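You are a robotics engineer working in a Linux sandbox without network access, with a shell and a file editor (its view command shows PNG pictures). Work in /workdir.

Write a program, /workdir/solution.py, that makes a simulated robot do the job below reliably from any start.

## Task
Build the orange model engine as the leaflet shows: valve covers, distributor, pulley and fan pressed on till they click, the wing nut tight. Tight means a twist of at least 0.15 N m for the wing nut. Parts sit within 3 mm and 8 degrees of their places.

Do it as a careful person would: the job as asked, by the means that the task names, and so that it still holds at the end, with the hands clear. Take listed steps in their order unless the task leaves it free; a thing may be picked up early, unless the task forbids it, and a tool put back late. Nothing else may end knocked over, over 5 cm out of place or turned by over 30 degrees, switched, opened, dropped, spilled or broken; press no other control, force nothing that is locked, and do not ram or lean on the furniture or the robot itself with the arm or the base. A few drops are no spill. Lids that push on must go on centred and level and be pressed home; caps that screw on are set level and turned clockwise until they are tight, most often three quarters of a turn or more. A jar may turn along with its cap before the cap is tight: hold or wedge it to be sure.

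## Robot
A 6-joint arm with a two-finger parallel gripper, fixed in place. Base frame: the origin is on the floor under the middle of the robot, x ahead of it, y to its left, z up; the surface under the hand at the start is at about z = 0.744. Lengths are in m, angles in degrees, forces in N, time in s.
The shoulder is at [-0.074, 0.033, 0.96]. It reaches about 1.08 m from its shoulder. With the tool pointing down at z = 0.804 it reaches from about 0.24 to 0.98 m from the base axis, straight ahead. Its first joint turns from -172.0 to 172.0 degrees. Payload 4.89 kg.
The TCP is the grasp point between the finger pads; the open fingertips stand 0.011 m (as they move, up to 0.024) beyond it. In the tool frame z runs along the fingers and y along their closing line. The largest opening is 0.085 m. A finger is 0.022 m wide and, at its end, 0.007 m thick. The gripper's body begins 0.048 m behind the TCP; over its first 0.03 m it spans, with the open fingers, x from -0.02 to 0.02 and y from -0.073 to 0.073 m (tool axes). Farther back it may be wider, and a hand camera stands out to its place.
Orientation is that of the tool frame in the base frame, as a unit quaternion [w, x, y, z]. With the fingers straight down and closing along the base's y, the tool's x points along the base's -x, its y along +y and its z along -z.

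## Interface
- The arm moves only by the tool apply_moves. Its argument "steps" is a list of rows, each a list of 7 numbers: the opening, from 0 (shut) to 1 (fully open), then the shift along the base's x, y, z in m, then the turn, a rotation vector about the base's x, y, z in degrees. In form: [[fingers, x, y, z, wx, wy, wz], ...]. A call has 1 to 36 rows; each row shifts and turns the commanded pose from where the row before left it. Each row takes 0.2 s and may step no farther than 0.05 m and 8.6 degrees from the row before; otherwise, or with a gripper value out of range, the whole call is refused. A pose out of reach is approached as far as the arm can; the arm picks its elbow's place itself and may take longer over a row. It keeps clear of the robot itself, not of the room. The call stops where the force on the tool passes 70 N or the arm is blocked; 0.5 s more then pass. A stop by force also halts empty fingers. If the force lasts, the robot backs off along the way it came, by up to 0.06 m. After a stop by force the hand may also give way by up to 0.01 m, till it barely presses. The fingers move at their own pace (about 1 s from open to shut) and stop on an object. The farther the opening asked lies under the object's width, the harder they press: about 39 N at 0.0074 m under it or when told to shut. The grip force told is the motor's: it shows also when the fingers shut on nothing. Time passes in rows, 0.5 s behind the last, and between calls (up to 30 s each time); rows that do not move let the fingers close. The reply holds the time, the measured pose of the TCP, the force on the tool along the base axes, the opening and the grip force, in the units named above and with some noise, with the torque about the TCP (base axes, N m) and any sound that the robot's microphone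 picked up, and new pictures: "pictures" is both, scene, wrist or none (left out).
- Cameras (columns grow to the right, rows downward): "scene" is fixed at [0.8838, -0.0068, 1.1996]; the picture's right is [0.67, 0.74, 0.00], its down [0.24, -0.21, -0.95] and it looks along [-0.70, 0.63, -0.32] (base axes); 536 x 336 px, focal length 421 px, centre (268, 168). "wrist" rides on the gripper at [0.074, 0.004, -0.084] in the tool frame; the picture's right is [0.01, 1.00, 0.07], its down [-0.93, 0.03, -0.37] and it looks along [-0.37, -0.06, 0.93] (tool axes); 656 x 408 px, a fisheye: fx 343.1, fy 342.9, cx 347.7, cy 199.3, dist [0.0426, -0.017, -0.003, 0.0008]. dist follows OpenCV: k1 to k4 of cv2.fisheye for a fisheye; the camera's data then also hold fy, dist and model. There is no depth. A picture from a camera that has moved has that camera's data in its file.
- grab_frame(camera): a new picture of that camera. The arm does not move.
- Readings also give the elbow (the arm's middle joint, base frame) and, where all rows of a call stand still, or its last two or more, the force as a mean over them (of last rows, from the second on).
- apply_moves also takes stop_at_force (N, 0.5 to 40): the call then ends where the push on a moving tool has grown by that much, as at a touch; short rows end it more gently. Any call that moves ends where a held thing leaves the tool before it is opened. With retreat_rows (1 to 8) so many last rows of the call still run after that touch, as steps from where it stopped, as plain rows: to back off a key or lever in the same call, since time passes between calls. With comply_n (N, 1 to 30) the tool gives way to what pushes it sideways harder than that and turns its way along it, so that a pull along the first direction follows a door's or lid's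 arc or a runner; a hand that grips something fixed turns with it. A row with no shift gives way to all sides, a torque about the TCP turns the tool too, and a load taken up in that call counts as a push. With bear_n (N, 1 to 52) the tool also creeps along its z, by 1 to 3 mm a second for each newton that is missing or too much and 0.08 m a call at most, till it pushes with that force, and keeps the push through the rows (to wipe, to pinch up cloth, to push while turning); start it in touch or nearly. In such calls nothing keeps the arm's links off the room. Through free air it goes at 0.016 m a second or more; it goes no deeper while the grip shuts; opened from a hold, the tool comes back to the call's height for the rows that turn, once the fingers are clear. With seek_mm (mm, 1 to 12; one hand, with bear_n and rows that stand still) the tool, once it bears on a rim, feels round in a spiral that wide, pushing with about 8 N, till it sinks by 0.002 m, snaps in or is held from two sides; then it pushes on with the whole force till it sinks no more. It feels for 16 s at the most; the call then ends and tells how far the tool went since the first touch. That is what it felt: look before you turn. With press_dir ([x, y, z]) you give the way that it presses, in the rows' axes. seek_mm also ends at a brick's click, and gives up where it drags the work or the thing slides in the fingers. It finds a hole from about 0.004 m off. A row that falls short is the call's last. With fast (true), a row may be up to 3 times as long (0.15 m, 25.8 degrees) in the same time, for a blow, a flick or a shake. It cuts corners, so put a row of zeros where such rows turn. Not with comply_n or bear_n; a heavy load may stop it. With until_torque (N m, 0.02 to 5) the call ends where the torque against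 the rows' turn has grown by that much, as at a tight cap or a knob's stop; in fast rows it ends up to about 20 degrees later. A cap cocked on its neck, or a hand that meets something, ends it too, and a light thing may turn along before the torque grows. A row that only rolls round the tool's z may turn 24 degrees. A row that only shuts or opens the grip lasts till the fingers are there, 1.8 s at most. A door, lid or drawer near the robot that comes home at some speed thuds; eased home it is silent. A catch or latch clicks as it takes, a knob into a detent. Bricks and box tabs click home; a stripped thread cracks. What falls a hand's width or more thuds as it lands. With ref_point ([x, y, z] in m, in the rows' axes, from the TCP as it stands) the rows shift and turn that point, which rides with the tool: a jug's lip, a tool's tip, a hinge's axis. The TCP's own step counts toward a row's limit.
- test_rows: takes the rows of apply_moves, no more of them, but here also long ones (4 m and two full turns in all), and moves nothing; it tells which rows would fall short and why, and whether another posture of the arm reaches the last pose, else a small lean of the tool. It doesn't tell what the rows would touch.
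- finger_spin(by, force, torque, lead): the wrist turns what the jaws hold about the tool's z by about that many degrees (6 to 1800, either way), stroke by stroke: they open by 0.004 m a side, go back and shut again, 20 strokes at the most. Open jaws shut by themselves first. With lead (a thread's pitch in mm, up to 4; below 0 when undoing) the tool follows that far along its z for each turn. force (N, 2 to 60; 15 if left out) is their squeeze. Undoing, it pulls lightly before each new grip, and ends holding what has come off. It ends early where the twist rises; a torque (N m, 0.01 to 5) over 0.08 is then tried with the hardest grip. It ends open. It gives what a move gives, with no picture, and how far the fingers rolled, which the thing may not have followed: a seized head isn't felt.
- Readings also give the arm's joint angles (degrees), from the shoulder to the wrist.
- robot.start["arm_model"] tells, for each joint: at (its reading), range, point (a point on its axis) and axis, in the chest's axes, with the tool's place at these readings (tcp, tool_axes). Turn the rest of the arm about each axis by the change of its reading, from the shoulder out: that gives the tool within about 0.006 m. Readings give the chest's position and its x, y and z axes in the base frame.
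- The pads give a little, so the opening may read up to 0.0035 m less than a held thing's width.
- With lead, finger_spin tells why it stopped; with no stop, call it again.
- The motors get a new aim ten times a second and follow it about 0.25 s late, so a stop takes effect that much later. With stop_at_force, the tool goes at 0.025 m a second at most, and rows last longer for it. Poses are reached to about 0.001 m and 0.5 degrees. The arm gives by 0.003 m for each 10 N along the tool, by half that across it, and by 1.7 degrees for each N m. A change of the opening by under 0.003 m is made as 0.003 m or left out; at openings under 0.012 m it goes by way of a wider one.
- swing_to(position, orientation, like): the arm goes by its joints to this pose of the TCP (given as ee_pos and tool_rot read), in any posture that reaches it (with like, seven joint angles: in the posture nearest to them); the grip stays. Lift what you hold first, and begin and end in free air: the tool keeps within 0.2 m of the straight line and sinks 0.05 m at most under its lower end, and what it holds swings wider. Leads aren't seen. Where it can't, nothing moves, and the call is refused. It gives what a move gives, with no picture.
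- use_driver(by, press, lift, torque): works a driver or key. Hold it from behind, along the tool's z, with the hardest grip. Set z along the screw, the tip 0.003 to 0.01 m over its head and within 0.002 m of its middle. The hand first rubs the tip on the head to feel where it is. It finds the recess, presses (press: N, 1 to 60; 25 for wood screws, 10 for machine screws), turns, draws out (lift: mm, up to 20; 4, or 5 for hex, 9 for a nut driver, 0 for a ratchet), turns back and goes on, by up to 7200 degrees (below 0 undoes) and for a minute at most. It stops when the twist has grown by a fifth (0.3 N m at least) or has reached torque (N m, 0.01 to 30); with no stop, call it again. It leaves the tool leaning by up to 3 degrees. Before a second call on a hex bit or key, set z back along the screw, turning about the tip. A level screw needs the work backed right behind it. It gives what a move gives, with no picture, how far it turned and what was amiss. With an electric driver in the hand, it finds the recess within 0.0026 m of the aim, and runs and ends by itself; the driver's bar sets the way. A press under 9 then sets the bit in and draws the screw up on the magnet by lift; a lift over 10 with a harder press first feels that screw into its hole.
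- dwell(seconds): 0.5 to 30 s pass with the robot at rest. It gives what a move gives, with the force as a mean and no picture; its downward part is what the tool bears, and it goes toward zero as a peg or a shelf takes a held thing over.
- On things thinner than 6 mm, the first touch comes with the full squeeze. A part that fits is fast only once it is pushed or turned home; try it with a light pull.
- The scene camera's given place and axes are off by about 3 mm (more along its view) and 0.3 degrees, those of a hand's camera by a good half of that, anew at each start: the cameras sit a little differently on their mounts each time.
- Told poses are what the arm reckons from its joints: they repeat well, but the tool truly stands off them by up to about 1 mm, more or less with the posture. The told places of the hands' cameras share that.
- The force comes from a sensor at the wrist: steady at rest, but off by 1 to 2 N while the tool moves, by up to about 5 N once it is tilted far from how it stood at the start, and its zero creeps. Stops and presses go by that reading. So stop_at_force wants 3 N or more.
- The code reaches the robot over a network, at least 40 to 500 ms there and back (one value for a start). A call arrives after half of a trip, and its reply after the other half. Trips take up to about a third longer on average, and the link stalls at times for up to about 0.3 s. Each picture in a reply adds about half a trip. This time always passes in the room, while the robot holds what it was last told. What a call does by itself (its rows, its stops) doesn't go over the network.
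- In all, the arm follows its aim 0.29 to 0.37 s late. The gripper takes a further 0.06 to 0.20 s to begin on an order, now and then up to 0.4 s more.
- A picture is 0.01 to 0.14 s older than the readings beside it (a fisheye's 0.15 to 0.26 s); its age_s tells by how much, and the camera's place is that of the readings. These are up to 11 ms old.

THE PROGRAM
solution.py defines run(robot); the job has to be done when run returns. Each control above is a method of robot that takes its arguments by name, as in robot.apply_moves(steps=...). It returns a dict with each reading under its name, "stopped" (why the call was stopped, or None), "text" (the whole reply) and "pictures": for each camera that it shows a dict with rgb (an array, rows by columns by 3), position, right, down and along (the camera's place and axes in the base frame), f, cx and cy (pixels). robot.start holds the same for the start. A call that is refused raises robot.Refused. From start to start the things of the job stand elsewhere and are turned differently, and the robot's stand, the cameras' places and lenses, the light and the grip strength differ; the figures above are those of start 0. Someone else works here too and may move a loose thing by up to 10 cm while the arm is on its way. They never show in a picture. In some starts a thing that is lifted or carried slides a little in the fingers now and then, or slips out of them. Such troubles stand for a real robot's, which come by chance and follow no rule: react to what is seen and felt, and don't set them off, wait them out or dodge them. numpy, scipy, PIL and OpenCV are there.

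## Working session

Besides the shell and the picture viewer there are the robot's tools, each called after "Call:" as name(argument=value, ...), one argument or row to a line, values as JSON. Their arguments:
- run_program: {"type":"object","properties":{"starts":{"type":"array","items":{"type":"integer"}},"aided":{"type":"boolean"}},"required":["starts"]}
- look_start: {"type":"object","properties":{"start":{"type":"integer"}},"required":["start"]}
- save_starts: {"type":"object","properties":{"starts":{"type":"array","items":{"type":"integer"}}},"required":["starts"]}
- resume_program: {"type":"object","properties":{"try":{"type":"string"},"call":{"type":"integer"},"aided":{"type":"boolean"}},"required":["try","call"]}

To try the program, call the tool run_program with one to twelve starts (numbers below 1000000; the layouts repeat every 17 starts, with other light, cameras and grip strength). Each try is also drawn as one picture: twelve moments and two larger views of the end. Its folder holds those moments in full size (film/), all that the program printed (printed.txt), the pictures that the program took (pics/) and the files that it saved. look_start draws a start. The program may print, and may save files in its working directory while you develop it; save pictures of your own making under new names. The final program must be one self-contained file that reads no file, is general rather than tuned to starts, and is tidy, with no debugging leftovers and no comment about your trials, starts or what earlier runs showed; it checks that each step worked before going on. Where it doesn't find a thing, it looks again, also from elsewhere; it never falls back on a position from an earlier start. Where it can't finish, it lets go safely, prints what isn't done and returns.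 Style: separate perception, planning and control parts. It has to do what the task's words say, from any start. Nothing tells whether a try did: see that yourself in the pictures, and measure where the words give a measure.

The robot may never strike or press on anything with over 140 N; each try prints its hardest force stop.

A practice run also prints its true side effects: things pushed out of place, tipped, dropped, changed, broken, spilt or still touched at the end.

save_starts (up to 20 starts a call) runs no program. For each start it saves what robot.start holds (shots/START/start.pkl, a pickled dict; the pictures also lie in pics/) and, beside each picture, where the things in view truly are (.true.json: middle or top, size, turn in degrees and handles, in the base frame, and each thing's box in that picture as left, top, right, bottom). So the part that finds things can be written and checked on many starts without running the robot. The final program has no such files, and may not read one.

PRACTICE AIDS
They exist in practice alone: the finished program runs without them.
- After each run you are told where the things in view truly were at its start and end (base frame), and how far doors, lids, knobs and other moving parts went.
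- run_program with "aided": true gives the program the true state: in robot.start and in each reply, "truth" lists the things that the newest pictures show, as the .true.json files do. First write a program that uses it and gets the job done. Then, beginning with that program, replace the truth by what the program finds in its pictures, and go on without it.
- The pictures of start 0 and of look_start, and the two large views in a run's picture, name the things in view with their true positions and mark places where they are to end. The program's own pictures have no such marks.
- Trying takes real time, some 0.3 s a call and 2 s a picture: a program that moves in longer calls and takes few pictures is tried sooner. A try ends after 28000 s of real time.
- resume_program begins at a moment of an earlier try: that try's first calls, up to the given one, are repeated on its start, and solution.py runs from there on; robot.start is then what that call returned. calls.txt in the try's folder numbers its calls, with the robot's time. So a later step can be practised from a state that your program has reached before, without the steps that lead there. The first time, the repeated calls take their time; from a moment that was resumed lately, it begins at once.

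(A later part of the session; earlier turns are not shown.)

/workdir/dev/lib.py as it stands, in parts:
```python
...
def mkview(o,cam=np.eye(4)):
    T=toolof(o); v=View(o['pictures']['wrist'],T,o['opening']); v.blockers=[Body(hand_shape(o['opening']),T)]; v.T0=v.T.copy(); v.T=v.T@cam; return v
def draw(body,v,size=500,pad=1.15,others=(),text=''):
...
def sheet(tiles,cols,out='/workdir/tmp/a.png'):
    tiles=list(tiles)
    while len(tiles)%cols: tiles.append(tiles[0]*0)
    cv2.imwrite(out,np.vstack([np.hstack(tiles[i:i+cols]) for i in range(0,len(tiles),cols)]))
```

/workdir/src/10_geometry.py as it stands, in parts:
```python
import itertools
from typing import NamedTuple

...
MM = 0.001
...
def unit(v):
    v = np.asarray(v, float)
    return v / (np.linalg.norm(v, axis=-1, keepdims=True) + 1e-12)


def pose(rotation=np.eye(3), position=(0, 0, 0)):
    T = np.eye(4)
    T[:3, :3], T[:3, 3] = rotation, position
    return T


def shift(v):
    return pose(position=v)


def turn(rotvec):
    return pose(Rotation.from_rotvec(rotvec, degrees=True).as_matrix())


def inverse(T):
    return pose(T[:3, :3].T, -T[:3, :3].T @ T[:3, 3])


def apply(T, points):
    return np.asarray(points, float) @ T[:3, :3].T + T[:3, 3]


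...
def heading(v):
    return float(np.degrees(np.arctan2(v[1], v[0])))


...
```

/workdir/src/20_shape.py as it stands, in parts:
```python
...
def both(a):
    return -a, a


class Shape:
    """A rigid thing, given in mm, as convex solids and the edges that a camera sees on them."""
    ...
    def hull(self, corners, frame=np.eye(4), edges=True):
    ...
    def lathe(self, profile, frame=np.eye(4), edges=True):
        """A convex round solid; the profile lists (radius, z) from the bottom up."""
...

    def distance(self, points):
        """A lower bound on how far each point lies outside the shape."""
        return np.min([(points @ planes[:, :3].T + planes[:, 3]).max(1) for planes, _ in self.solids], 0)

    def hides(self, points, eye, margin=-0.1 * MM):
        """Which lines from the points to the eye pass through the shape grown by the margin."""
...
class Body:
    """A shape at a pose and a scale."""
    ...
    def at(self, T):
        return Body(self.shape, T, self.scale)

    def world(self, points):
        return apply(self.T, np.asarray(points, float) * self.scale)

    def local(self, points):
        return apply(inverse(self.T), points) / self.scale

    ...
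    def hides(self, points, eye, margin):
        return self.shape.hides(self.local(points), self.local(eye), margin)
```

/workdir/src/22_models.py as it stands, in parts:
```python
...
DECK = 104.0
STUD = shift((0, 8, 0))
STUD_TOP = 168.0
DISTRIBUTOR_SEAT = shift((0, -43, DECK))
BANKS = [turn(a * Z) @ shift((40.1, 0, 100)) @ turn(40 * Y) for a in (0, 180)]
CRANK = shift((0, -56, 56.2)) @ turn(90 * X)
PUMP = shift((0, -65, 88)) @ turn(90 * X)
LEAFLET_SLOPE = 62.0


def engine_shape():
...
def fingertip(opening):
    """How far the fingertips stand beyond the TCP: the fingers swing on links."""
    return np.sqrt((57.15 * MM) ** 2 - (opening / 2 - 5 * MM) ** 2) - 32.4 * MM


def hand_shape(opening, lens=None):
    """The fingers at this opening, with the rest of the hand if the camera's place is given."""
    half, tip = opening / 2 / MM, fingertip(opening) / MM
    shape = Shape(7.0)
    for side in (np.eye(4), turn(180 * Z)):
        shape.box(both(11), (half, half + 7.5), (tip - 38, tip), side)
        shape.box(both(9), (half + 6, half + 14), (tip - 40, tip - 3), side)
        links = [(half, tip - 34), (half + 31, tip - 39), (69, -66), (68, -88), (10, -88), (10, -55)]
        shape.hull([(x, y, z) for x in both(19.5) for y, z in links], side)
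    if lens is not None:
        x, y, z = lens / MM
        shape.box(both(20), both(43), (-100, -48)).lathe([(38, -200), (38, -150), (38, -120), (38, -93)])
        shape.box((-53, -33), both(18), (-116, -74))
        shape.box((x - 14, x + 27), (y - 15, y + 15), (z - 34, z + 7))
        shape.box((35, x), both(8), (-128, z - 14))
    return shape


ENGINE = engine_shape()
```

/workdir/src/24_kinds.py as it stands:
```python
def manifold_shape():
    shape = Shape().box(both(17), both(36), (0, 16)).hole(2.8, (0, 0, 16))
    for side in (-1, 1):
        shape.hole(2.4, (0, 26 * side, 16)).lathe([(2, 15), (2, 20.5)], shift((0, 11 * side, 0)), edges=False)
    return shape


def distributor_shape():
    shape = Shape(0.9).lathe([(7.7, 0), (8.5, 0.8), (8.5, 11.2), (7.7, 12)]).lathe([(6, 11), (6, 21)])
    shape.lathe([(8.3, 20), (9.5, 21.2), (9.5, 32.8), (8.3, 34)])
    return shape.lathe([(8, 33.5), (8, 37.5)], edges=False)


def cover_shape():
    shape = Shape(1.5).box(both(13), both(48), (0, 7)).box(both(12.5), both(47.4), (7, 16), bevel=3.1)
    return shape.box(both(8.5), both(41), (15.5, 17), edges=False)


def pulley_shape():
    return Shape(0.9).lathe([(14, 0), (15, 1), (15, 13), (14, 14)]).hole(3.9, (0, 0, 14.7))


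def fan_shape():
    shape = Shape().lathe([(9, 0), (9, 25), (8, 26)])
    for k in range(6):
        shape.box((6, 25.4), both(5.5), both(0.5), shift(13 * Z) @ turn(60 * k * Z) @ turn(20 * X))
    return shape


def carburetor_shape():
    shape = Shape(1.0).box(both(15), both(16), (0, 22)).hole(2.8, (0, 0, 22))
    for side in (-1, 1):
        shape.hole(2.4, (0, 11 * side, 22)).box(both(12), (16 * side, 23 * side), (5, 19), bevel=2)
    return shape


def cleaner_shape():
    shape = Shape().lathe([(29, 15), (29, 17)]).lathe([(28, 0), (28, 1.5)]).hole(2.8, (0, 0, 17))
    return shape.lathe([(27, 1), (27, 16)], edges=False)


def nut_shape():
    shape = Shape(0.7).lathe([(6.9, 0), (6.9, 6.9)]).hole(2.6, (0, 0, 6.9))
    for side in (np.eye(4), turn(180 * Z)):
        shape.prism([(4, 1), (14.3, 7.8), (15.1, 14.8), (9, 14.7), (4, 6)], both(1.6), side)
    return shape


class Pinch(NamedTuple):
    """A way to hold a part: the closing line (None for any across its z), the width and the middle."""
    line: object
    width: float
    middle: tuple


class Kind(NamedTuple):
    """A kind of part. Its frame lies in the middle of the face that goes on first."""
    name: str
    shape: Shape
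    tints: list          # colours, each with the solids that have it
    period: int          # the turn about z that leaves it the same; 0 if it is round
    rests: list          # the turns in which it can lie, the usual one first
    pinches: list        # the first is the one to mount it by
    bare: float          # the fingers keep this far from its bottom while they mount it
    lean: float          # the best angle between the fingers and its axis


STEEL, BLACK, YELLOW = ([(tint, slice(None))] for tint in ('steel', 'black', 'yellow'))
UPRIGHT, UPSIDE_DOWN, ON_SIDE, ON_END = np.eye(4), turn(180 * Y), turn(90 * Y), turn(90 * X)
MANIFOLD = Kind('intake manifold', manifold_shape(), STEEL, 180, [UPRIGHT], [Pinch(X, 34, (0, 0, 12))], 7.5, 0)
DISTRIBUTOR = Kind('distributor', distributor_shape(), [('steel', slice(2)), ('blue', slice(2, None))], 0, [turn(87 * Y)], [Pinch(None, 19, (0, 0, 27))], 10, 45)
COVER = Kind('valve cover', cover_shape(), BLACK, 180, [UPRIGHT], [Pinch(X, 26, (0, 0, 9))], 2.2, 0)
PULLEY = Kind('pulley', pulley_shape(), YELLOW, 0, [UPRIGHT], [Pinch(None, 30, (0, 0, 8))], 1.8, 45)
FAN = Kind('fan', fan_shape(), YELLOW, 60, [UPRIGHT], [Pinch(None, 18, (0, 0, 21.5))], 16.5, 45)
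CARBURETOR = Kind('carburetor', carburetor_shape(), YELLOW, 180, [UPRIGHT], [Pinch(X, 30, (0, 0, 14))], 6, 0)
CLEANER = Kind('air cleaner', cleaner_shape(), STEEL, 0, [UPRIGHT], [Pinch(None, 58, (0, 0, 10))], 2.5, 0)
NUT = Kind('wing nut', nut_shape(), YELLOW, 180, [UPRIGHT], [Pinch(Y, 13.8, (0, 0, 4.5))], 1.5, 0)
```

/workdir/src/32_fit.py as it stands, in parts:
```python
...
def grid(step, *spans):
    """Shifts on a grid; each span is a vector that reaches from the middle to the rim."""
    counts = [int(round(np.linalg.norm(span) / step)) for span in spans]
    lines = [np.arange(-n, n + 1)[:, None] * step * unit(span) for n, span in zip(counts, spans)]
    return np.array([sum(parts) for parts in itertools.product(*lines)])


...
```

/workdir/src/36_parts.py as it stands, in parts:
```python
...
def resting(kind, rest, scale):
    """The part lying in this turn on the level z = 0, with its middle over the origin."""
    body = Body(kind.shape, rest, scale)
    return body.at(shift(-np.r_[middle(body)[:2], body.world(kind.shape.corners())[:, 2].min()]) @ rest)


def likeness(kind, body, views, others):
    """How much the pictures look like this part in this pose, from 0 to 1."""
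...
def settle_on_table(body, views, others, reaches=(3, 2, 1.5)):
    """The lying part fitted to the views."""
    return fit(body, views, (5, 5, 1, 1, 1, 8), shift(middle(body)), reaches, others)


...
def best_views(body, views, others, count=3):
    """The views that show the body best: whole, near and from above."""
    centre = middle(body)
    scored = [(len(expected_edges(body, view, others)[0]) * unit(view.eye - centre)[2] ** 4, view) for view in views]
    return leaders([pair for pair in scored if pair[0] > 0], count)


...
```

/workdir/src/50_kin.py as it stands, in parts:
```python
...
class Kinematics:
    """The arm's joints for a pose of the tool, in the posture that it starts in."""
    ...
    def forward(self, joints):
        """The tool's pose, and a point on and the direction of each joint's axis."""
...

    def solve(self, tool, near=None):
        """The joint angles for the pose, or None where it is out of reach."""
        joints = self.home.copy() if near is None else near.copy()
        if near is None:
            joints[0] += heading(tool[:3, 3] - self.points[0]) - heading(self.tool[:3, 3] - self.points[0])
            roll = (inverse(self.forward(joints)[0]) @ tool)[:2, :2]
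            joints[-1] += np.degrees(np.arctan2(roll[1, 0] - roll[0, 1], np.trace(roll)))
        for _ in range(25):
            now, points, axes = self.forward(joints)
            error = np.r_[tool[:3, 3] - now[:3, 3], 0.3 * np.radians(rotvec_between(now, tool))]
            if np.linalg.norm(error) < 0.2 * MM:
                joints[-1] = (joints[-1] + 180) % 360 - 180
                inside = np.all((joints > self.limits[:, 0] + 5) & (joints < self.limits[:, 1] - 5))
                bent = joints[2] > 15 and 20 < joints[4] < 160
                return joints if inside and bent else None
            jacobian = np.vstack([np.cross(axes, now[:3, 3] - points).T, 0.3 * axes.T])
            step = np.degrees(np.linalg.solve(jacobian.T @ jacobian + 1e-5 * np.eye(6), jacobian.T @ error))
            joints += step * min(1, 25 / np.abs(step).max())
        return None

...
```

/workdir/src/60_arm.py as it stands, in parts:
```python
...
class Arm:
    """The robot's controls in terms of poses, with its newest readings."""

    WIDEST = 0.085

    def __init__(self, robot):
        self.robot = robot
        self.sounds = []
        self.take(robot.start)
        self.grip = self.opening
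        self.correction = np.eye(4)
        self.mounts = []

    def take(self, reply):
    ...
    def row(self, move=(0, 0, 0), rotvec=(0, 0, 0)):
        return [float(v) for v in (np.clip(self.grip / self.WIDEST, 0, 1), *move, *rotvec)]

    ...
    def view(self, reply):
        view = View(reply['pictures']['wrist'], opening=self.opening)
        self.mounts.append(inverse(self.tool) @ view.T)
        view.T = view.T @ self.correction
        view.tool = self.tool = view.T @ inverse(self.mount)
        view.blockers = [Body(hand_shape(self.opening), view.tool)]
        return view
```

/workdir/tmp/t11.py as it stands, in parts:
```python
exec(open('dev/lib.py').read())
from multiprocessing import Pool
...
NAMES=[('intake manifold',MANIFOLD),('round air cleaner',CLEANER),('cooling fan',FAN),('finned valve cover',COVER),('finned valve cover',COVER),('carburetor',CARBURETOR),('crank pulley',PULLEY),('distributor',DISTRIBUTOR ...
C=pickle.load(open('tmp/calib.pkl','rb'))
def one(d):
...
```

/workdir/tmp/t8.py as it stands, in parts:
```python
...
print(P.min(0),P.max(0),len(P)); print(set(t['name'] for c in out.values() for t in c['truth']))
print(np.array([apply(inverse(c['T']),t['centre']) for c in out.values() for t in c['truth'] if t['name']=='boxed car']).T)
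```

View /workdir/tmp/a.png

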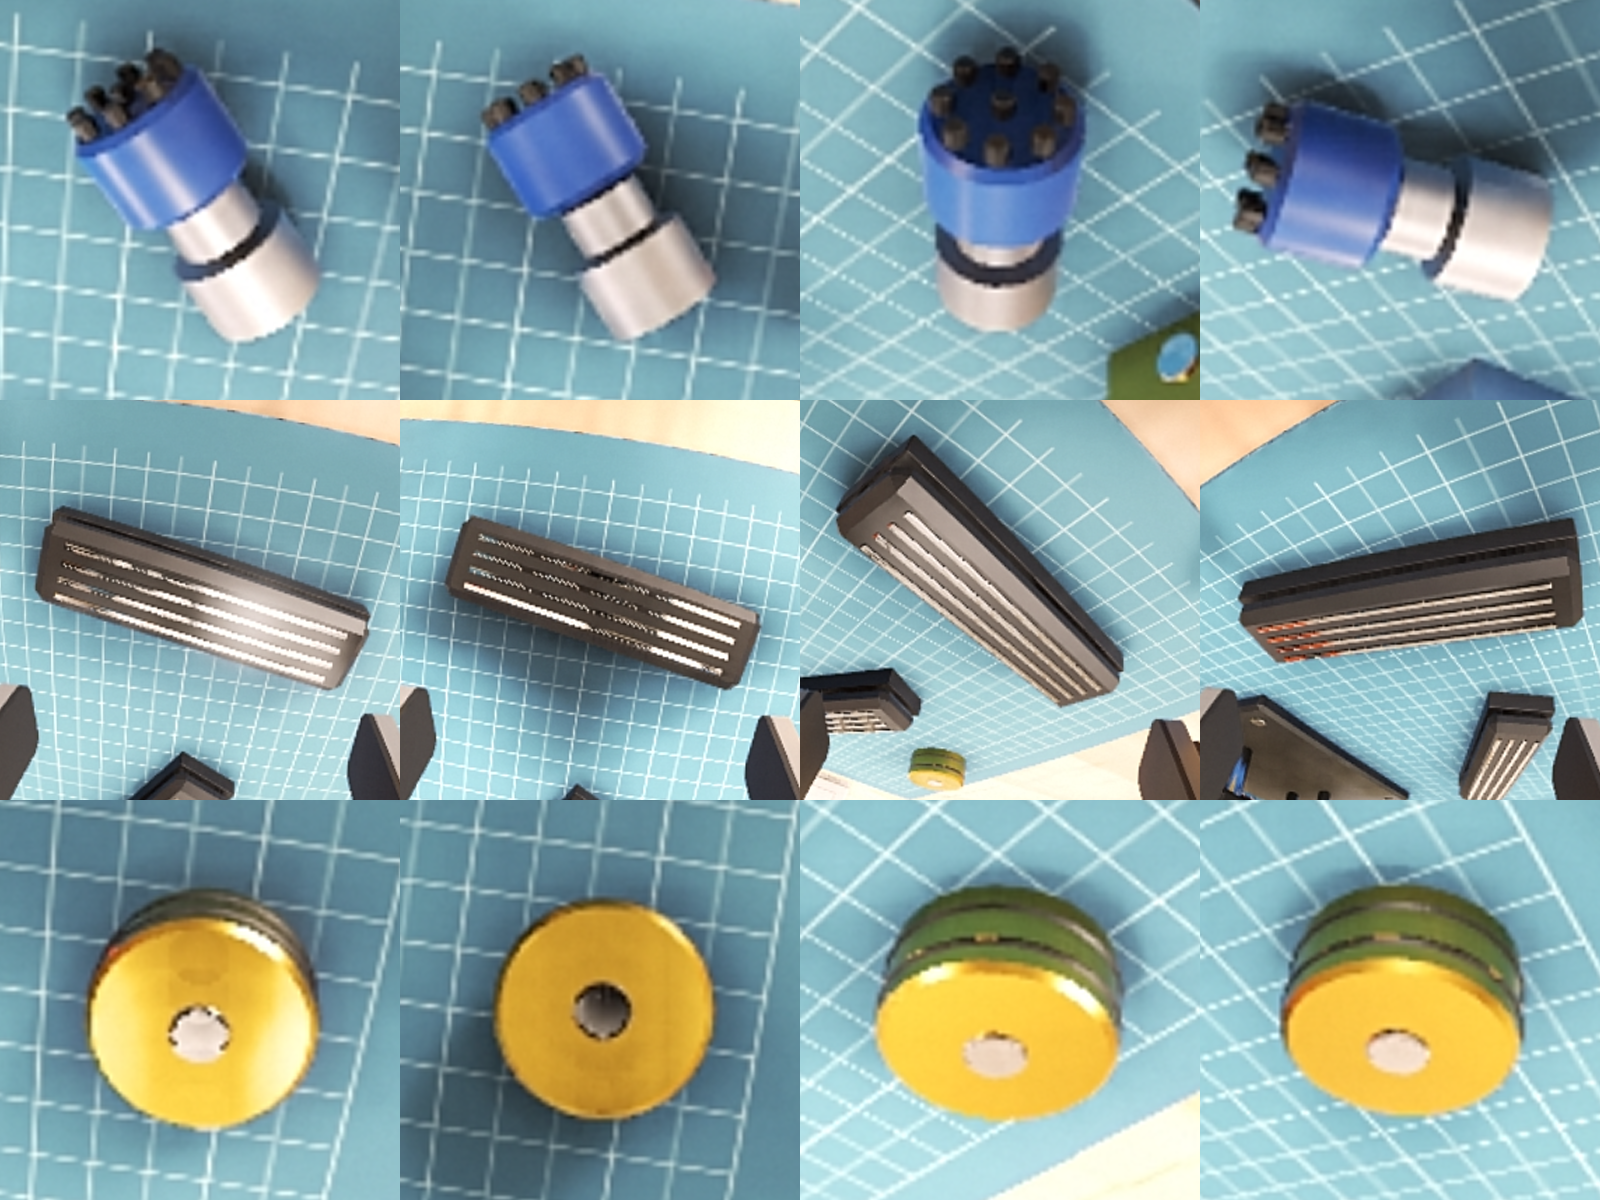

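```bash
cd /workdir && cat > dev/ed.py <<'EOF'
def sub(f,a,b,n=1):
    f='/workdir/'+f; s=open(f).read(); assert a in s,(f,a); assert n==0 or s.count(a)==n,(f,a,s.count(a)); open(f,'w').write(s.replace(a,b))
def cut(f,a,b,new):
    """replace from marker a up to (not including) marker b (None: the end)"""
    f='/workdir/'+f; s=open(f).read(); i=s.index(a); j=len(s) if b is None else s.index(b,i+1); open(f,'w').write(s[:i]+new+s[j:])
EOF
python - <<'EOF'
exec(open('/workdir/dev/ed.py').read())
sub('src/10_geometry.py','import itertools\n','import functools\nimport itertools\n')
sub('src/20_shape.py','''    def distance(self, points):
        """A lower''','''    @functools.cached_property
    def cloud(self):
        """Points strewn over the solids' edges and faces."""
        step, strewn = 2.5 * self.spacing * MM, []
        for _, corners in self.solids:
            for triangle in corners[ConvexHull(corners).simplices]:
                strewn += [np.linspace(a, b, int(np.linalg.norm(b - a) / step) + 2)
                           for a, b in itertools.combinations(triangle, 2)]
        points = np.concatenate([self.corners(), *strewn])
        return points[np.unique(np.round(points / min(step / 2, 3 * MM)), axis=0, return_index=True)[1]]

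    def distance(self, points):
        """A lower''')
cut('src/22_models.py','def hand_shape','ENGINE = ','''@functools.lru_cache(maxsize=None)
def finger_shapes(opening_mm):
    """The fingers' ends and their links, at this opening."""
    half, tip = opening_mm / 2, fingertip(opening_mm * MM) / MM
    ends, links = Shape(1.2), Shape(2.5)
    outline = [(half, tip - 34), (half + 31, tip - 39), (69, -66), (68, -88), (10, -88), (10, -55)]
    for side in (np.eye(4), turn(180 * Z)):
        ends.box(both(11), (half, half + 7.5), (tip - 38, tip), side, edges=False)
        ends.box(both(9), (half + 6, half + 14), (tip - 40, tip - 3), side, edges=False)
        links.hull([(x, y, z) for x in both(19.5) for y, z in outline], side, edges=False)
    return ends, links


def fingers(tool, opening):
    return [Body(shape, tool) for shape in finger_shapes(round(opening / MM))]


def wrist_shape(lens):
    """The hand behind the fingers, with its camera."""
    x, y, z = lens / MM
    shape = Shape(3.0).lathe([(38, -200), (38, -93)], edges=False)
    for box in ((both(20), both(43), (-100, -48)), ((-53, -33), both(18), (-116, -74)),
                ((x - 14, x + 27), (y - 15, y + 15), (z - 34, z + 7)), ((35, x), both(8), (-128, z - 14))):
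        shape.box(*box, edges=False)
    return shape


''')
sub('src/22_models.py','ENGINE = engine_shape()','ENGINE = engine_shape()\nLEAFLET = Shape(5.0).box((-800, 280), (0, 305), (-10, 0), turn(LEAFLET_SLOPE * X), edges=False)')
sub('src/60_arm.py','[Body(hand_shape(self.opening), view.tool)]','fingers(view.tool, self.opening)')
sub('dev/lib.py',"[Body(hand_shape(o['opening']),T)]","fingers(T,o['opening'])")
cut('src/24_kinds.py','class Pinch',None,'''class Pinch(NamedTuple):
    """Two opposite faces of a part that the pads can hold; they close along the frame's y."""
    frame: np.ndarray
    width: float
    xs: tuple
    zs: tuple


class Kind(NamedTuple):
    """A kind of part. Its frame lies in the middle of the face that goes on first."""
    name: str
    shape: Shape
    tints: list          # colours, each with the solids that have it
    period: int          # the turn about z that leaves it the same; 0 if it is round
    rests: list          # the turns in which it can lie, the usual one first
    pinches: list        # the ways to hold it for mounting
    bare: float          # the fingers keep this far from its bottom while they mount it
    leans: tuple         # angles between the fingers and its axis, the best one first


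class Step(NamedTuple):
    """A step of the leaflet."""
    kind: Kind
    seat: np.ndarray     # in the engine's frame, in mm; the part goes on against its z
    peg: float           # the length of the pegs or the stud that it slides onto
    fixing: str


STEEL, BLACK, YELLOW = ([(tint, slice(None))] for tint in ('steel', 'black', 'yellow'))
TWO_TONE = [('steel', slice(2)), ('blue', slice(2, None))]
UPRIGHT, UPSIDE_DOWN, ON_SIDE, ON_END = np.eye(4), turn(180 * Y), turn(90 * Y), turn(90 * X)
ACROSS = turn(90 * Z)
STRAIGHT = (0, 15, -15, 30, -30, 45, -45)
SLANTED = (45, 35, 55, 25, 15, -45, -35, -55, -25, -15, 0)

MANIFOLD = Kind('intake manifold', manifold_shape(), STEEL, 180, [UPRIGHT],
                [Pinch(ACROSS, 34, both(36), (0, 16))], 7.5, STRAIGHT)
DISTRIBUTOR = Kind('distributor', distributor_shape(), TWO_TONE, 0, [turn(87 * Y)],
                   [Pinch(ACROSS, 19, (0, 0), (21, 33))], 10, (60, 70, -45, -60, 80, -75, -35))
COVER = Kind('valve cover', cover_shape(), BLACK, 180, [UPRIGHT],
             [Pinch(ACROSS, 26, both(48), (0, 14))], 3.0, STRAIGHT)
PULLEY = Kind('pulley', pulley_shape(), YELLOW, 0, [UPRIGHT],
              [Pinch(ACROSS, 30, (0, 0), (1, 13))], 1.5, SLANTED)
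FAN = Kind('fan', fan_shape(), YELLOW, 60, [UPRIGHT],
           [Pinch(turn(a * Z), 18, (0, 0), (16, 26)) for a in range(0, 60, 15)], 16.5, SLANTED)
CARBURETOR = Kind('carburetor', carburetor_shape(), YELLOW, 180, [UPRIGHT],
                  [Pinch(ACROSS, 30, both(16), (0, 22))], 6, STRAIGHT)
CLEANER = Kind('air cleaner', cleaner_shape(), STEEL, 0, [UPRIGHT],
               [Pinch(ACROSS, 58, (0, 0), (0, 17))], 2.5, STRAIGHT)
NUT = Kind('wing nut', nut_shape(), YELLOW, 180, [UPRIGHT],
           [Pinch(np.eye(4), 13.8, (0, 0), (0, 7))], 1.5, STRAIGHT)

STEPS = [Step(MANIFOLD, STUD @ shift(DECK * Z), STUD_TOP - DECK, 'rest'),
         Step(DISTRIBUTOR, DISTRIBUTOR_SEAT, 8, 'click'),
         Step(COVER, BANKS[0], 5, 'click'),
         Step(COVER, BANKS[1], 5, 'click'),
         Step(PULLEY, CRANK, 8, 'click'),
         Step(FAN, PUMP, 8, 'click'),
         Step(CARBURETOR, STUD @ shift(120 * Z), STUD_TOP - 120, 'rest'),
         Step(CLEANER, STUD @ shift(142 * Z), STUD_TOP - 142, 'rest'),
         Step(NUT, STUD @ shift(159 * Z), STUD_TOP - 159, 'screw')]
''')
EOF
cat > src/52_space.py <<'EOF'


def gap(a, b, reach=0.04):
    """How far two bodies are apart, up to the reach."""
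    least = reach
    for one, other in ((a, b), (b, a)):
        points, cloud = other.local(one.world(one.shape.cloud)), other.shape.cloud
        near = points[((points > cloud.min(0) - reach) & (points < cloud.max(0) + reach)).all(1)]
        if len(near):
            least = min(least, other.shape.distance(near).min() * other.scale)
    return least


class Space:
    """The room that the arm has among the things on the table."""

    AMPLE = 8 * MM

    def __init__(self, kinematics, wrist, table, things):
        self.kinematics, self.wrist, self.table, self.things = kinematics, wrist, table, things

    def room(self, tool, opening, joints, load=None):
        """How much more clearance the hand has than it needs; the load is a body in the tool's frame."""
        ends, links = fingers(tool, opening)
        pieces = [(ends, 1 * MM), (links, 3 * MM), (Body(self.wrist, tool), 6 * MM)]
        if load is not None:
            pieces.append((load.at(tool @ load.T), 1 * MM))
        arm = self.kinematics.links(joints)
        least = min([arm[:, 2].min() - self.table] + [thing.distance(arm).min() for thing in self.things]) - 0.07
        for piece, margin in pieces:
            above = piece.world(piece.shape.cloud)[:, 2].min() - self.table
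            if piece is ends and above > 0:
                above += self.AMPLE + margin
            least = min([least, above - margin] + [gap(piece, thing) - margin for thing in self.things])
        return least

    def room_along(self, poses, opening, load=None, enough=0.0):
        """The least room at the poses; -1 if one is out of reach. It gives up once there is not enough."""
        least, joints = np.inf, None
        for tool in poses:
            joints = self.kinematics.solve(tool, joints)
            least = -1.0 if joints is None else min(least, self.room(tool, opening, joints, load))
            if least < enough:
                break
        return least

    def way(self, start, goal, opening, load=None):
        """Legs, each a list of poses, that lead clear of everything from the start to the goal; or None."""
        first, last = self.kinematics.solve(start, strict=False), self.kinematics.solve(goal)
        if first is None or last is None:
            return None
        ends = [self.room(start, opening, first, load), self.room(goal, opening, last, load)]
        count = int(max(np.linalg.norm(goal[:3, 3] - start[:3, 3]) / 0.03, np.abs(last - first).max() / 7)) + 1
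        shares = np.arange(1, count + 1) / count
        turns = [self.kinematics.forward(first + share * (last - first))[0][:3, :3] for share in shares]
        low, high = sorted((start[2, 3], goal[2, 3]))
        for level in [low, *(high + np.arange(0, 0.31, 0.03))]:
            up, over = (shift(max(level - T[2, 3], 0) * Z) @ T for T in (start, goal))
            across = [pose(R, up[:3, 3] + share * (over[:3, 3] - up[:3, 3])) for R, share in zip(turns, shares)]
            across[-1] = over
            needed = min(0.015, min(ends) - MM) if count <= 2 else 0.015
            if self.room_along(across[:-1] if level == low else across, opening, load, needed) >= needed:
                return [leg for leg, used in (([up], level > start[2, 3]), (across, True), ([goal], level > goal[2, 3]))
                        if used]
        return None

    def open_above(self, tool, opening, load=None):
        """The least room that the hand has as it rises from this pose."""
        return self.room_along([shift(z * Z) @ tool for z in (0, 0.03, 0.06, 0.1, 0.14)], opening, load)


def aimed(mount, eye, target, down):
    """The tool's pose that puts its camera at the eye, looking at the target."""
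    along = unit(np.asarray(target) - eye)
    right = unit(np.cross(down, along))
    return pose(np.array([right, np.cross(along, right), along]).T, eye) @ inverse(mount)


def viewpoint(space, mount, target, distance, yaw, opening, direction=Z):
    """A free pose from which the camera sees the target, as near as may be to what is asked; or None."""
    slants = [0 * X] + [tilt * turn(a * Z)[:3, 0] for tilt in (15, 30) for a in range(0, 360, 45)]
    choices = itertools.product((0, 0.04, 0.08, 0.13, 0.19), slants, (0, 45, -45, 90, -90, 135, -135, 180))
    for farther, slant, swing in sorted(choices, key=lambda c: c[0] / 0.05 + np.linalg.norm(c[1]) / 20 + abs(c[2]) / 90):
        eye = target + (distance + farther) * apply(turn(slant), unit(direction))
        tool = aimed(mount, eye, target, turn((yaw + swing) * Z)[:3, 0])
        outset = target + 0.02 * unit(eye - target)
        if space.room_along([tool], opening) > 0.012 and space.open_above(tool, opening) > 0.012 \
                and not any(thing.hides(outset[None], eye, 0.0)[0] for thing in space.things):
            return tool
    return None
EOF
cat > src/54_grips.py <<'EOF'


class Berth(NamedTuple):
    """Where the hand takes or leaves a part, how wide it opens there, and the shift that leads away."""
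    cost: float
    part: np.ndarray
    tool: np.ndarray
    opening: float
    away: np.ndarray


class Transfer(NamedTuple):
    """A grip, with the part's pose in the tool's frame, and the berths at both ends of its way."""
    cost: float
    width: float
    hold: np.ndarray
    source: Berth
    target: Berth


def alike(kind, T, pinch):
    """The poses in which the part looks the same as in T."""
    first = 0.0
    if not kind.period and abs(T[2, 2]) < 0.9:
        first = heading(T[2, :2]) - heading(pinch.frame[:2, 0])
    return [T @ turn((first + a) * Z) for a in range(0, 360, kind.period or 10)]


def hold_for(kind, pinch, rotation, floors, scale):
    """The part's pose in the tool's frame, for this turn of the tool in the part's frame; or None.

    The pads get as much of the faces as they can while they keep above the floors, which are
    (normal, least height) in the part's frame."""
    tip = fingertip(pinch.width * scale * MM)
    face = np.array([(x, 0, z) for x in np.arange(pinch.xs[0], pinch.xs[1] + 1, 4)
                     for z in np.arange(pinch.zs[0], pinch.zs[1] + 0.1, 0.5)])
    face = apply(pinch.frame, face) * scale * MM @ rotation
    places = face.mean(0) + grid(0.5 * MM, 0.01 * X, 0.012 * Z) + (0.011 - tip) * Z
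    allowed = (kind.shape.corners() * scale @ rotation)[:, 2].min() - places[:, 2] > -0.042
    for normal, height in floors:
        for corner in both(0.011 * X):
            allowed &= (places + corner + tip * Z) @ (normal @ rotation) >= height
    if not allowed.any():
        return None
    places = places[allowed]
    on_pad = face - places[:, None]
    touched = ((np.abs(on_pad[..., 0]) < 0.0105) & (on_pad[..., 2] < tip - 0.5 * MM)).sum(1)
    off_middle = np.linalg.norm(face.mean(0) - places - (tip - 0.009) * Z, axis=1)
    best = np.argmax(touched / max(touched.max(), 1) - (off_middle / 0.025) ** 2)
    return inverse(pose(rotation, rotation @ places[best])) if touched[best] >= 7 else None


def berth(space, part, hold, width, aways, passes):
    """The berth for a part in this pose, or None. The held part also has to get through the passes, as shifts."""
    tool, load = part.T @ inverse(hold), part.at(hold)
    held = space.room_along([shift(v) @ tool for v in (0 * Z, *passes)], width)
    choices = itertools.product((16 * MM, 10 * MM, 6 * MM), aways) if held >= 0 else ()
    found = []
    for spare, away in choices:
        opening = min(width + spare, WIDEST)
        room = space.room_along([shift(share * away) @ tool for share in (0, 0.3, 0.6)], opening)
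        if room >= 0:
            room = min(room, space.open_above(shift(away) @ tool, opening))
        if room >= 0 and not passes:
            room = min(room, space.open_above(shift(away) @ tool, width, load))
        if room >= 0:
            cramped = sum((1 - min(r / space.AMPLE, 1)) ** 2 for r in (room, held))
            found.append(Berth(1.5 * cramped + (16 * MM - spare) / 0.02, part.T, tool, opening, away))
            if room >= min(held, space.AMPLE):
                break
    return min(found, key=lambda choice: choice.cost, default=None)


def best_berth(space, poses, part, hold, width, ways_out, bound):
    """The cheapest berth among the part's poses, if it costs less than the bound."""
    strained = []
    for T in poses:
        tool = T @ inverse(hold)
        joints = space.kinematics.solve(tool)
        if joints is not None:
            strain = (1 + tool[2, 2]) + abs(tool[2, 1]) + ((joints[4] - 90) / 70) ** 2 + (joints[5] / 250) ** 2
            strained.append((strain, T, tool))
    best = None
    for strain, T, tool in sorted(strained, key=lambda choice: choice[0]):
        if strain >= bound:
            break
        found = berth(space, part.at(T), hold, width, *ways_out(T, tool))
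        if found and found.cost + strain < bound:
            best = found._replace(cost=found.cost + strain)
            bound = best.cost - 0.1
    return best


def from_table(T, tool):
    return [0.035 * Z, -0.045 * tool[:3, 2]][:1 + (tool[2, 2] > -0.98)], []


def on_table(kind, T, pinch, rotation):
    """The like poses of a lying part in which the hand can come from above with its fingers level."""
    return [S for S in alike(kind, T, pinch)
            if abs(S[2, :3] @ rotation[:, 1]) < 0.2 and S[2, :3] @ rotation[:, 2] < -0.45]


def table_floor(part, T):
    """The floor that the table sets for the fingertips when the part lies in this pose."""
    return T[2, :3], (part.shape.corners() @ T[2, :3]).min() * part.scale + 1.5 * MM


def plan_mounting(space, step, part, seat):
    """The best transfer that takes a lying part onto its seat, or None."""
    kind, best = step.kind, None

    def from_seat(T, tool):
        length = (step.peg + 8) * MM * part.scale
        return [-0.04 * tool[:3, 2], 0.04 * T[:3, 2]], [share * length * T[:3, 2] for share in (0.5, 1)]

    for (rank, lean), pinch in itertools.product(enumerate(kind.leans), kind.pinches):
        bound = (best.cost if best else np.inf) - 0.35 * rank
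        rotation = (pinch.frame @ turn((180 + lean) * Y))[:3, :3]
        sources = on_table(kind, part.T, pinch, rotation)
        if bound <= 0 or not sources:
            continue
        width = pinch.width * MM * part.scale
        floors = [table_floor(part, sources[0]), (Z, kind.bare * MM * part.scale)]
        hold = hold_for(kind, pinch, rotation, floors, part.scale)
        source = hold is not None and best_berth(space, sources, part, hold, width, from_table, bound)
        targets = [T for T in alike(kind, seat, pinch) if T[2, :3] @ rotation[:, 2] < 0.05]
        target = source and best_berth(space, targets, part, hold, width, from_seat, bound - source.cost)
        if target:
            best = Transfer(source.cost + target.cost + 0.35 * rank, width, hold, source, target)
    return best
EOF
python - <<'EOF'
exec(open('/workdir/dev/ed.py').read())
sub('src/50_kin.py','def solve(self, tool, near=None):','def solve(self, tool, near=None, strict=True):')
sub('src/50_kin.py','return joints if inside and bent else None','return joints if inside and bent or not strict else None')
sub('src/22_models.py','LEAFLET_SLOPE = 62.0\n','LEAFLET_SLOPE = 62.0\nWIDEST = 0.085\n')
sub('src/60_arm.py','    WIDEST = 0.085\n\n','')
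sub('src/60_arm.py','self.WIDEST','WIDEST')
EOF
cat >> dev/lib.py <<'EOF'
NAMES={'intake manifold':MANIFOLD,'distributor':DISTRIBUTOR,'finned valve cover':COVER,'crank pulley':PULLEY,'cooling fan':FAN,'carburetor':CARBURETOR,'round air cleaner':CLEANER,'wing nut':NUT}
EOF
cat > tmp/t12.py <<'EOF'
# build reference poses of all parts in all layouts
exec(open('dev/lib.py').read())
C=pickle.load(open('tmp/calib.pkl','rb'))
for d,c in C.items():
    L=pickle.load(open(d+'/log.pkl','rb'))
    vs=[mkview(o,c['cam']) for o in L if o['tag'] in('engine','top','survey')]
    E=Body(ENGINE,c['T'],c['s']); parts=[]
    for t in c['truth']:
        if t['name'] not in NAMES: continue
        k=NAMES[t['name']]; b=resting(k,k.rests[0],c['s']); P=shift([*t['centre'][:2],c['T'][2,3]])
        if k is DISTRIBUTOR:
            r=[]
            for y in range(0,360,15):
                g=b.at(P@turn(y*Z)@b.T); v=best_views(g,vs,[E]); g=settle_on_table(g,v,[E]); r.append((likeness(k,g,v,[E]),g))
            s,g=max(r,key=lambda x:x[0]); print(d,t['yaw'],round(heading(g.T[:3,2])),round(s,2))
        else: g=b.at(P@turn(t['yaw']*Z)@b.T)
        parts.append((t['name'],g.T))
    c['parts']=parts; c['start']={k:v for k,v in L[0].items() if k!='pictures'}; c['mount']=inverse(vs[0].tool)@vs[0].T
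    c['leaf']=apply(inverse(E.T),[t for t in c['truth'] if 'leaflet' in t['name']][0]['centre'])[1]-.0965
pickle.dump(C,open('tmp/calib.pkl','wb'))
EOF
python tmp/t12.py
cat > tmp/t13.py <<'EOF'
exec(open('dev/lib.py').read())
from multiprocessing import Pool
C=pickle.load(open('tmp/calib.pkl','rb'))
def one(d):
    c=C[d]; E=Body(ENGINE,c['T'],c['s']); kin=Kinematics(c['start']); W=wrist_shape(c['mount'][:3,3])
    loose=[(NAMES[n],Body(NAMES[n].shape,T,c['s'])) for n,T in c['parts']]; fixed=[E,Body(LEAFLET,E.T@shift(c['leaf']*Y))]
    out=d[14:]; t0=time.time()
    for st in STEPS:
        i=[k is st.kind for k,_ in loose].index(True); b=loose.pop(i)[1]
        seat=E.T@pose(st.seat[:3,:3],st.seat[:3,3]*MM*E.scale)
        sp=Space(kin,W,E.T[2,3],fixed+[x for _,x in loose])
        tr=plan_mounting(sp,st,b,seat); fixed.append(b.at(seat))
        out+=' | %s '%st.kind.name.split()[-1][:3]+('%3.0f %.1f+%.1f'%(np.degrees(np.arctan2(tr.hold[0,2],-tr.hold[2,2])),tr.source.cost,tr.target.cost) if tr else 'NONE!!!!!!!')
    return out+' %.0fs'%(time.time()-t0)
with Pool(2) as p:
    for o in p.imap(one,list(C)): print(o)
EOF
OMP_NUM_THREADS=1 python tmp/t13.py
```

```text
runs/007_start0 -38.0 144 0.51
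runs/007_start1 -57.0 123 0.51
runs/007_start2 -57.0 123 0.61
runs/007_start3 38.0 -151 0.44
runs/007_start4 -97.0 83 0.54
runs/007_start5 -166.0 28 0.41
runs/007_start6 -99.0 80 0.52
runs/007_start7 136.0 -45 0.43
runs/007_start8 22.0 -162 0.5
runs/007_start9 104.0 -74 0.46
runs/007_start10 11.0 -169 0.46
runs/007_start11 -118.0 62 0.43
runs/008_start12 121.0 -58 0.54
runs/008_start13 161.0 -23 0.41
runs/008_start14 -66.0 112 0.45
runs/008_start15 107.0 -72 0.55
runs/008_start16 -106.0 74 0.4
0 | man  -0 0.0+1.7 | dis NONE!!!!!!! | cov  15 0.3+2.4 | cov  -0 0.0+2.4 | pul  45 0.4+1.7 | fan  45 0.3+0.6 | car  -0 0.0+0.2 | cle  -0 0.0+0.0 | nut  -0 0.0+2.3 15s
1 | man  -0 0.0+1.6 | dis  60 0.3+1.4 | cov  -0 0.8+2.3 | cov  15 0.2+2.7 | pul  45 0.5+1.6 | fan  45 0.8+0.7 | car  -0 0.1+0.2 | cle  -0 0.0+0.0 | nut  -0 0.0+2.1 29s
2 | man  -0 0.1+1.6 | dis  70 0.2+1.5 | cov  -0 0.0+2.2 | cov NONE!!!!!!! | pul  45 0.9+1.5 | fan  45 0.6+0.5 | car  -0 0.1+0.1 | cle  -0 0.0+0.0 | nut NONE!!!!!!! 14s
3 | man  -0 0.2+1.7 | dis  60 0.1+1.5 | cov  -0 0.1+2.6 | cov  15 0.1+2.8 | pul  45 0.3+1.8 | fan  45 0.7+0.7 | car  -0 0.1+0.3 | cle  -0 0.0+0.0 | nut  -0 0.3+2.2 21s
4 | man -45 1.9+2.3 | dis NONE!!!!!!! | cov -15 0.0+2.5 | cov  -0 0.1+2.3 | pul NONE!!!!!!! | fan  45 0.7+0.6 | car  -0 0.0+0.1 | cle  -0 0.0+0.0 | nut  -0 0.1+2.2 15s
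5 | man  15 0.9+1.9 | dis NONE!!!!!!! | cov  15 1.1+2.5 | cov  -0 2.4+2.4 | pul  45 0.3+1.5 | fan  45 0.8+1.0 | car  -0 0.0+0.2 | cle  -0 0.0+0.0 | nut  -0 0.2+2.4 22s
6 | man -15 0.1+1.8 | dis  60 0.5+1.2 | cov  15 0.2+2.8 | cov  -0 0.3+2.4 | pul  45 0.5+1.6 | fan  45 0.5+0.6 | car  -0 0.0+0.1 | cle  -0 0.0+0.0 | nut  30 0.6+3.0 17s
7 | man  -0 0.0+1.7 | dis -45 0.4+0.5 | cov  -0 0.1+2.3 | cov -15 0.7+2.5 | pul NONE!!!!!!! | fan  45 0.3+0.6 | car  -0 0.0+0.1 | cle  -0 0.0+0.0 | nut  -0 0.1+2.3 17s
8 | man  -0 0.1+1.7 | dis NONE!!!!!!! | cov  -0 0.1+2.5 | cov  -0 0.0+2.6 | pul  45 0.4+1.8 | fan  45 0.3+0.8 | car  -0 0.1+0.3 | cle  -0 0.0+0.0 | nut  15 0.1+2.6 16s
9 | man  -0 0.0+1.8 | dis  60 0.4+1.2 | cov  -0 0.0+2.3 | cov  -0 0.0+2.4 | pul  45 0.8+1.5 | fan  45 0.7+0.6 | car  -0 0.1+0.2 | cle  -0 0.0+0.0 | nut  -0 0.0+2.4 29s
10 | man -45 1.8+2.5 | dis NONE!!!!!!! | cov  15 0.1+3.0 | cov NONE!!!!!!! | pul  45 0.7+1.7 | fan  45 0.4+0.7 | car  -0 0.1+0.2 | cle  -0 0.0+0.0 | nut  -0 0.1+2.2 17s
11 | man  -0 0.1+1.6 | dis NONE!!!!!!! | cov  15 0.1+2.4 | cov  -0 0.0+2.3 | pul  45 0.5+1.6 | fan  45 0.6+0.6 | car  -0 0.8+0.1 | cle  -0 0.0+0.0 | nut NONE!!!!!!! 16s
12 | man  -0 0.5+1.6 | dis  60 0.4+1.1 | cov  -0 0.1+2.1 | cov -15 0.0+2.4 | pul  45 0.4+1.6 | fan  45 0.9+0.6 | car  -0 0.0+0.1 | cle -15 0.3+0.1 | nut  -0 0.1+2.2 22s
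13 | man  -0 0.1+1.8 | dis NONE!!!!!!! | cov  -0 0.0+2.7 | cov  30 2.9+3.0 | pul NONE!!!!!!! | fan  45 0.9+0.9 | car  -0 0.1+0.3 | cle  -0 0.0+0.1 | nut  -0 0.0+2.3 19s
14 | man  -0 0.1+1.8 | dis -45 0.5+0.8 | cov NONE!!!!!!! | cov  -0 0.0+2.8 | pul  45 0.4+1.9 | fan  45 0.3+0.7 | car  -0 0.0+0.3 | cle  -0 0.0+0.0 | nut  -0 0.0+2.3 26s
15 | man  -0 0.1+1.8 | dis -75 0.1+1.2 | cov  -0 0.0+2.4 | cov  -0 0.6+2.5 | pul  45 0.5+1.6 | fan  45 0.7+0.7 | car NONE!!!!!!! | cle  -0 0.0+0.0 | nut  30 2.2+2.7 30s
16 | man -15 0.0+1.9 | dis NONE!!!!!!! | cov  15 0.2+2.9 | cov NONE!!!!!!! | pul  45 0.3+1.7 | fan  45 0.8+0.8 | car -30 0.2+0.9 | cle  -0 0.0+0.0 | nut -15 0.6+2.7 17s
```

```bash
cd /workdir && cat > tmp/t14.py <<'EOF'
exec(open('dev/lib.py').read())
C=pickle.load(open('tmp/calib.pkl','rb')); T=[]
for d,c in C.items():
    E=Body(ENGINE,c['T'],c['s']); im=np.full((260,480,3),255,np.uint8); k=650
    px=lambda P: np.round(apply(inverse(E.T),P)[...,:2]*[k,-k]+[290,120]).astype(np.int32)
    def dr(b,col):
        for i,(_,cs) in enumerate(b.shape.solids): cv2.polylines(im,[cv2.convexHull(px(b.world(cs)))],True,(255,0,0) if b.shape is DISTRIBUTOR.shape and i>1 else col,1)
    dr(E,(0,120,255))
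    for n,P in c['parts']: dr(Body(NAMES[n].shape,P,c['s']),(0,0,0))
    for t in c['truth']:
        if t['name']=='boxed car': s=np.array(t['size'])*500; dr(Body(Shape().box(both(s[0]),both(s[1]),both(s[2])),shift(t['centre'])@turn(t['yaw']*Z)),(255,0,255))
    y=int(120-c['leaf']*k); cv2.line(im,(150,y),(430,y),(0,160,0))
    r=px(np.zeros(3)); cv2.line(im,(290,120),tuple(map(int,r)),(200,200,200))
    cv2.putText(im,d[14:]+' r%.2f s%.2f'%(np.linalg.norm(E.T[:2,3]),c['s']),(3,14),0,.5,(0,0,0)); cv2.rectangle(im,(0,0),(479,259),0); T.append(im)
sheet(T,4)
EOF
python tmp/t14.py
```

```text
(no output)
```

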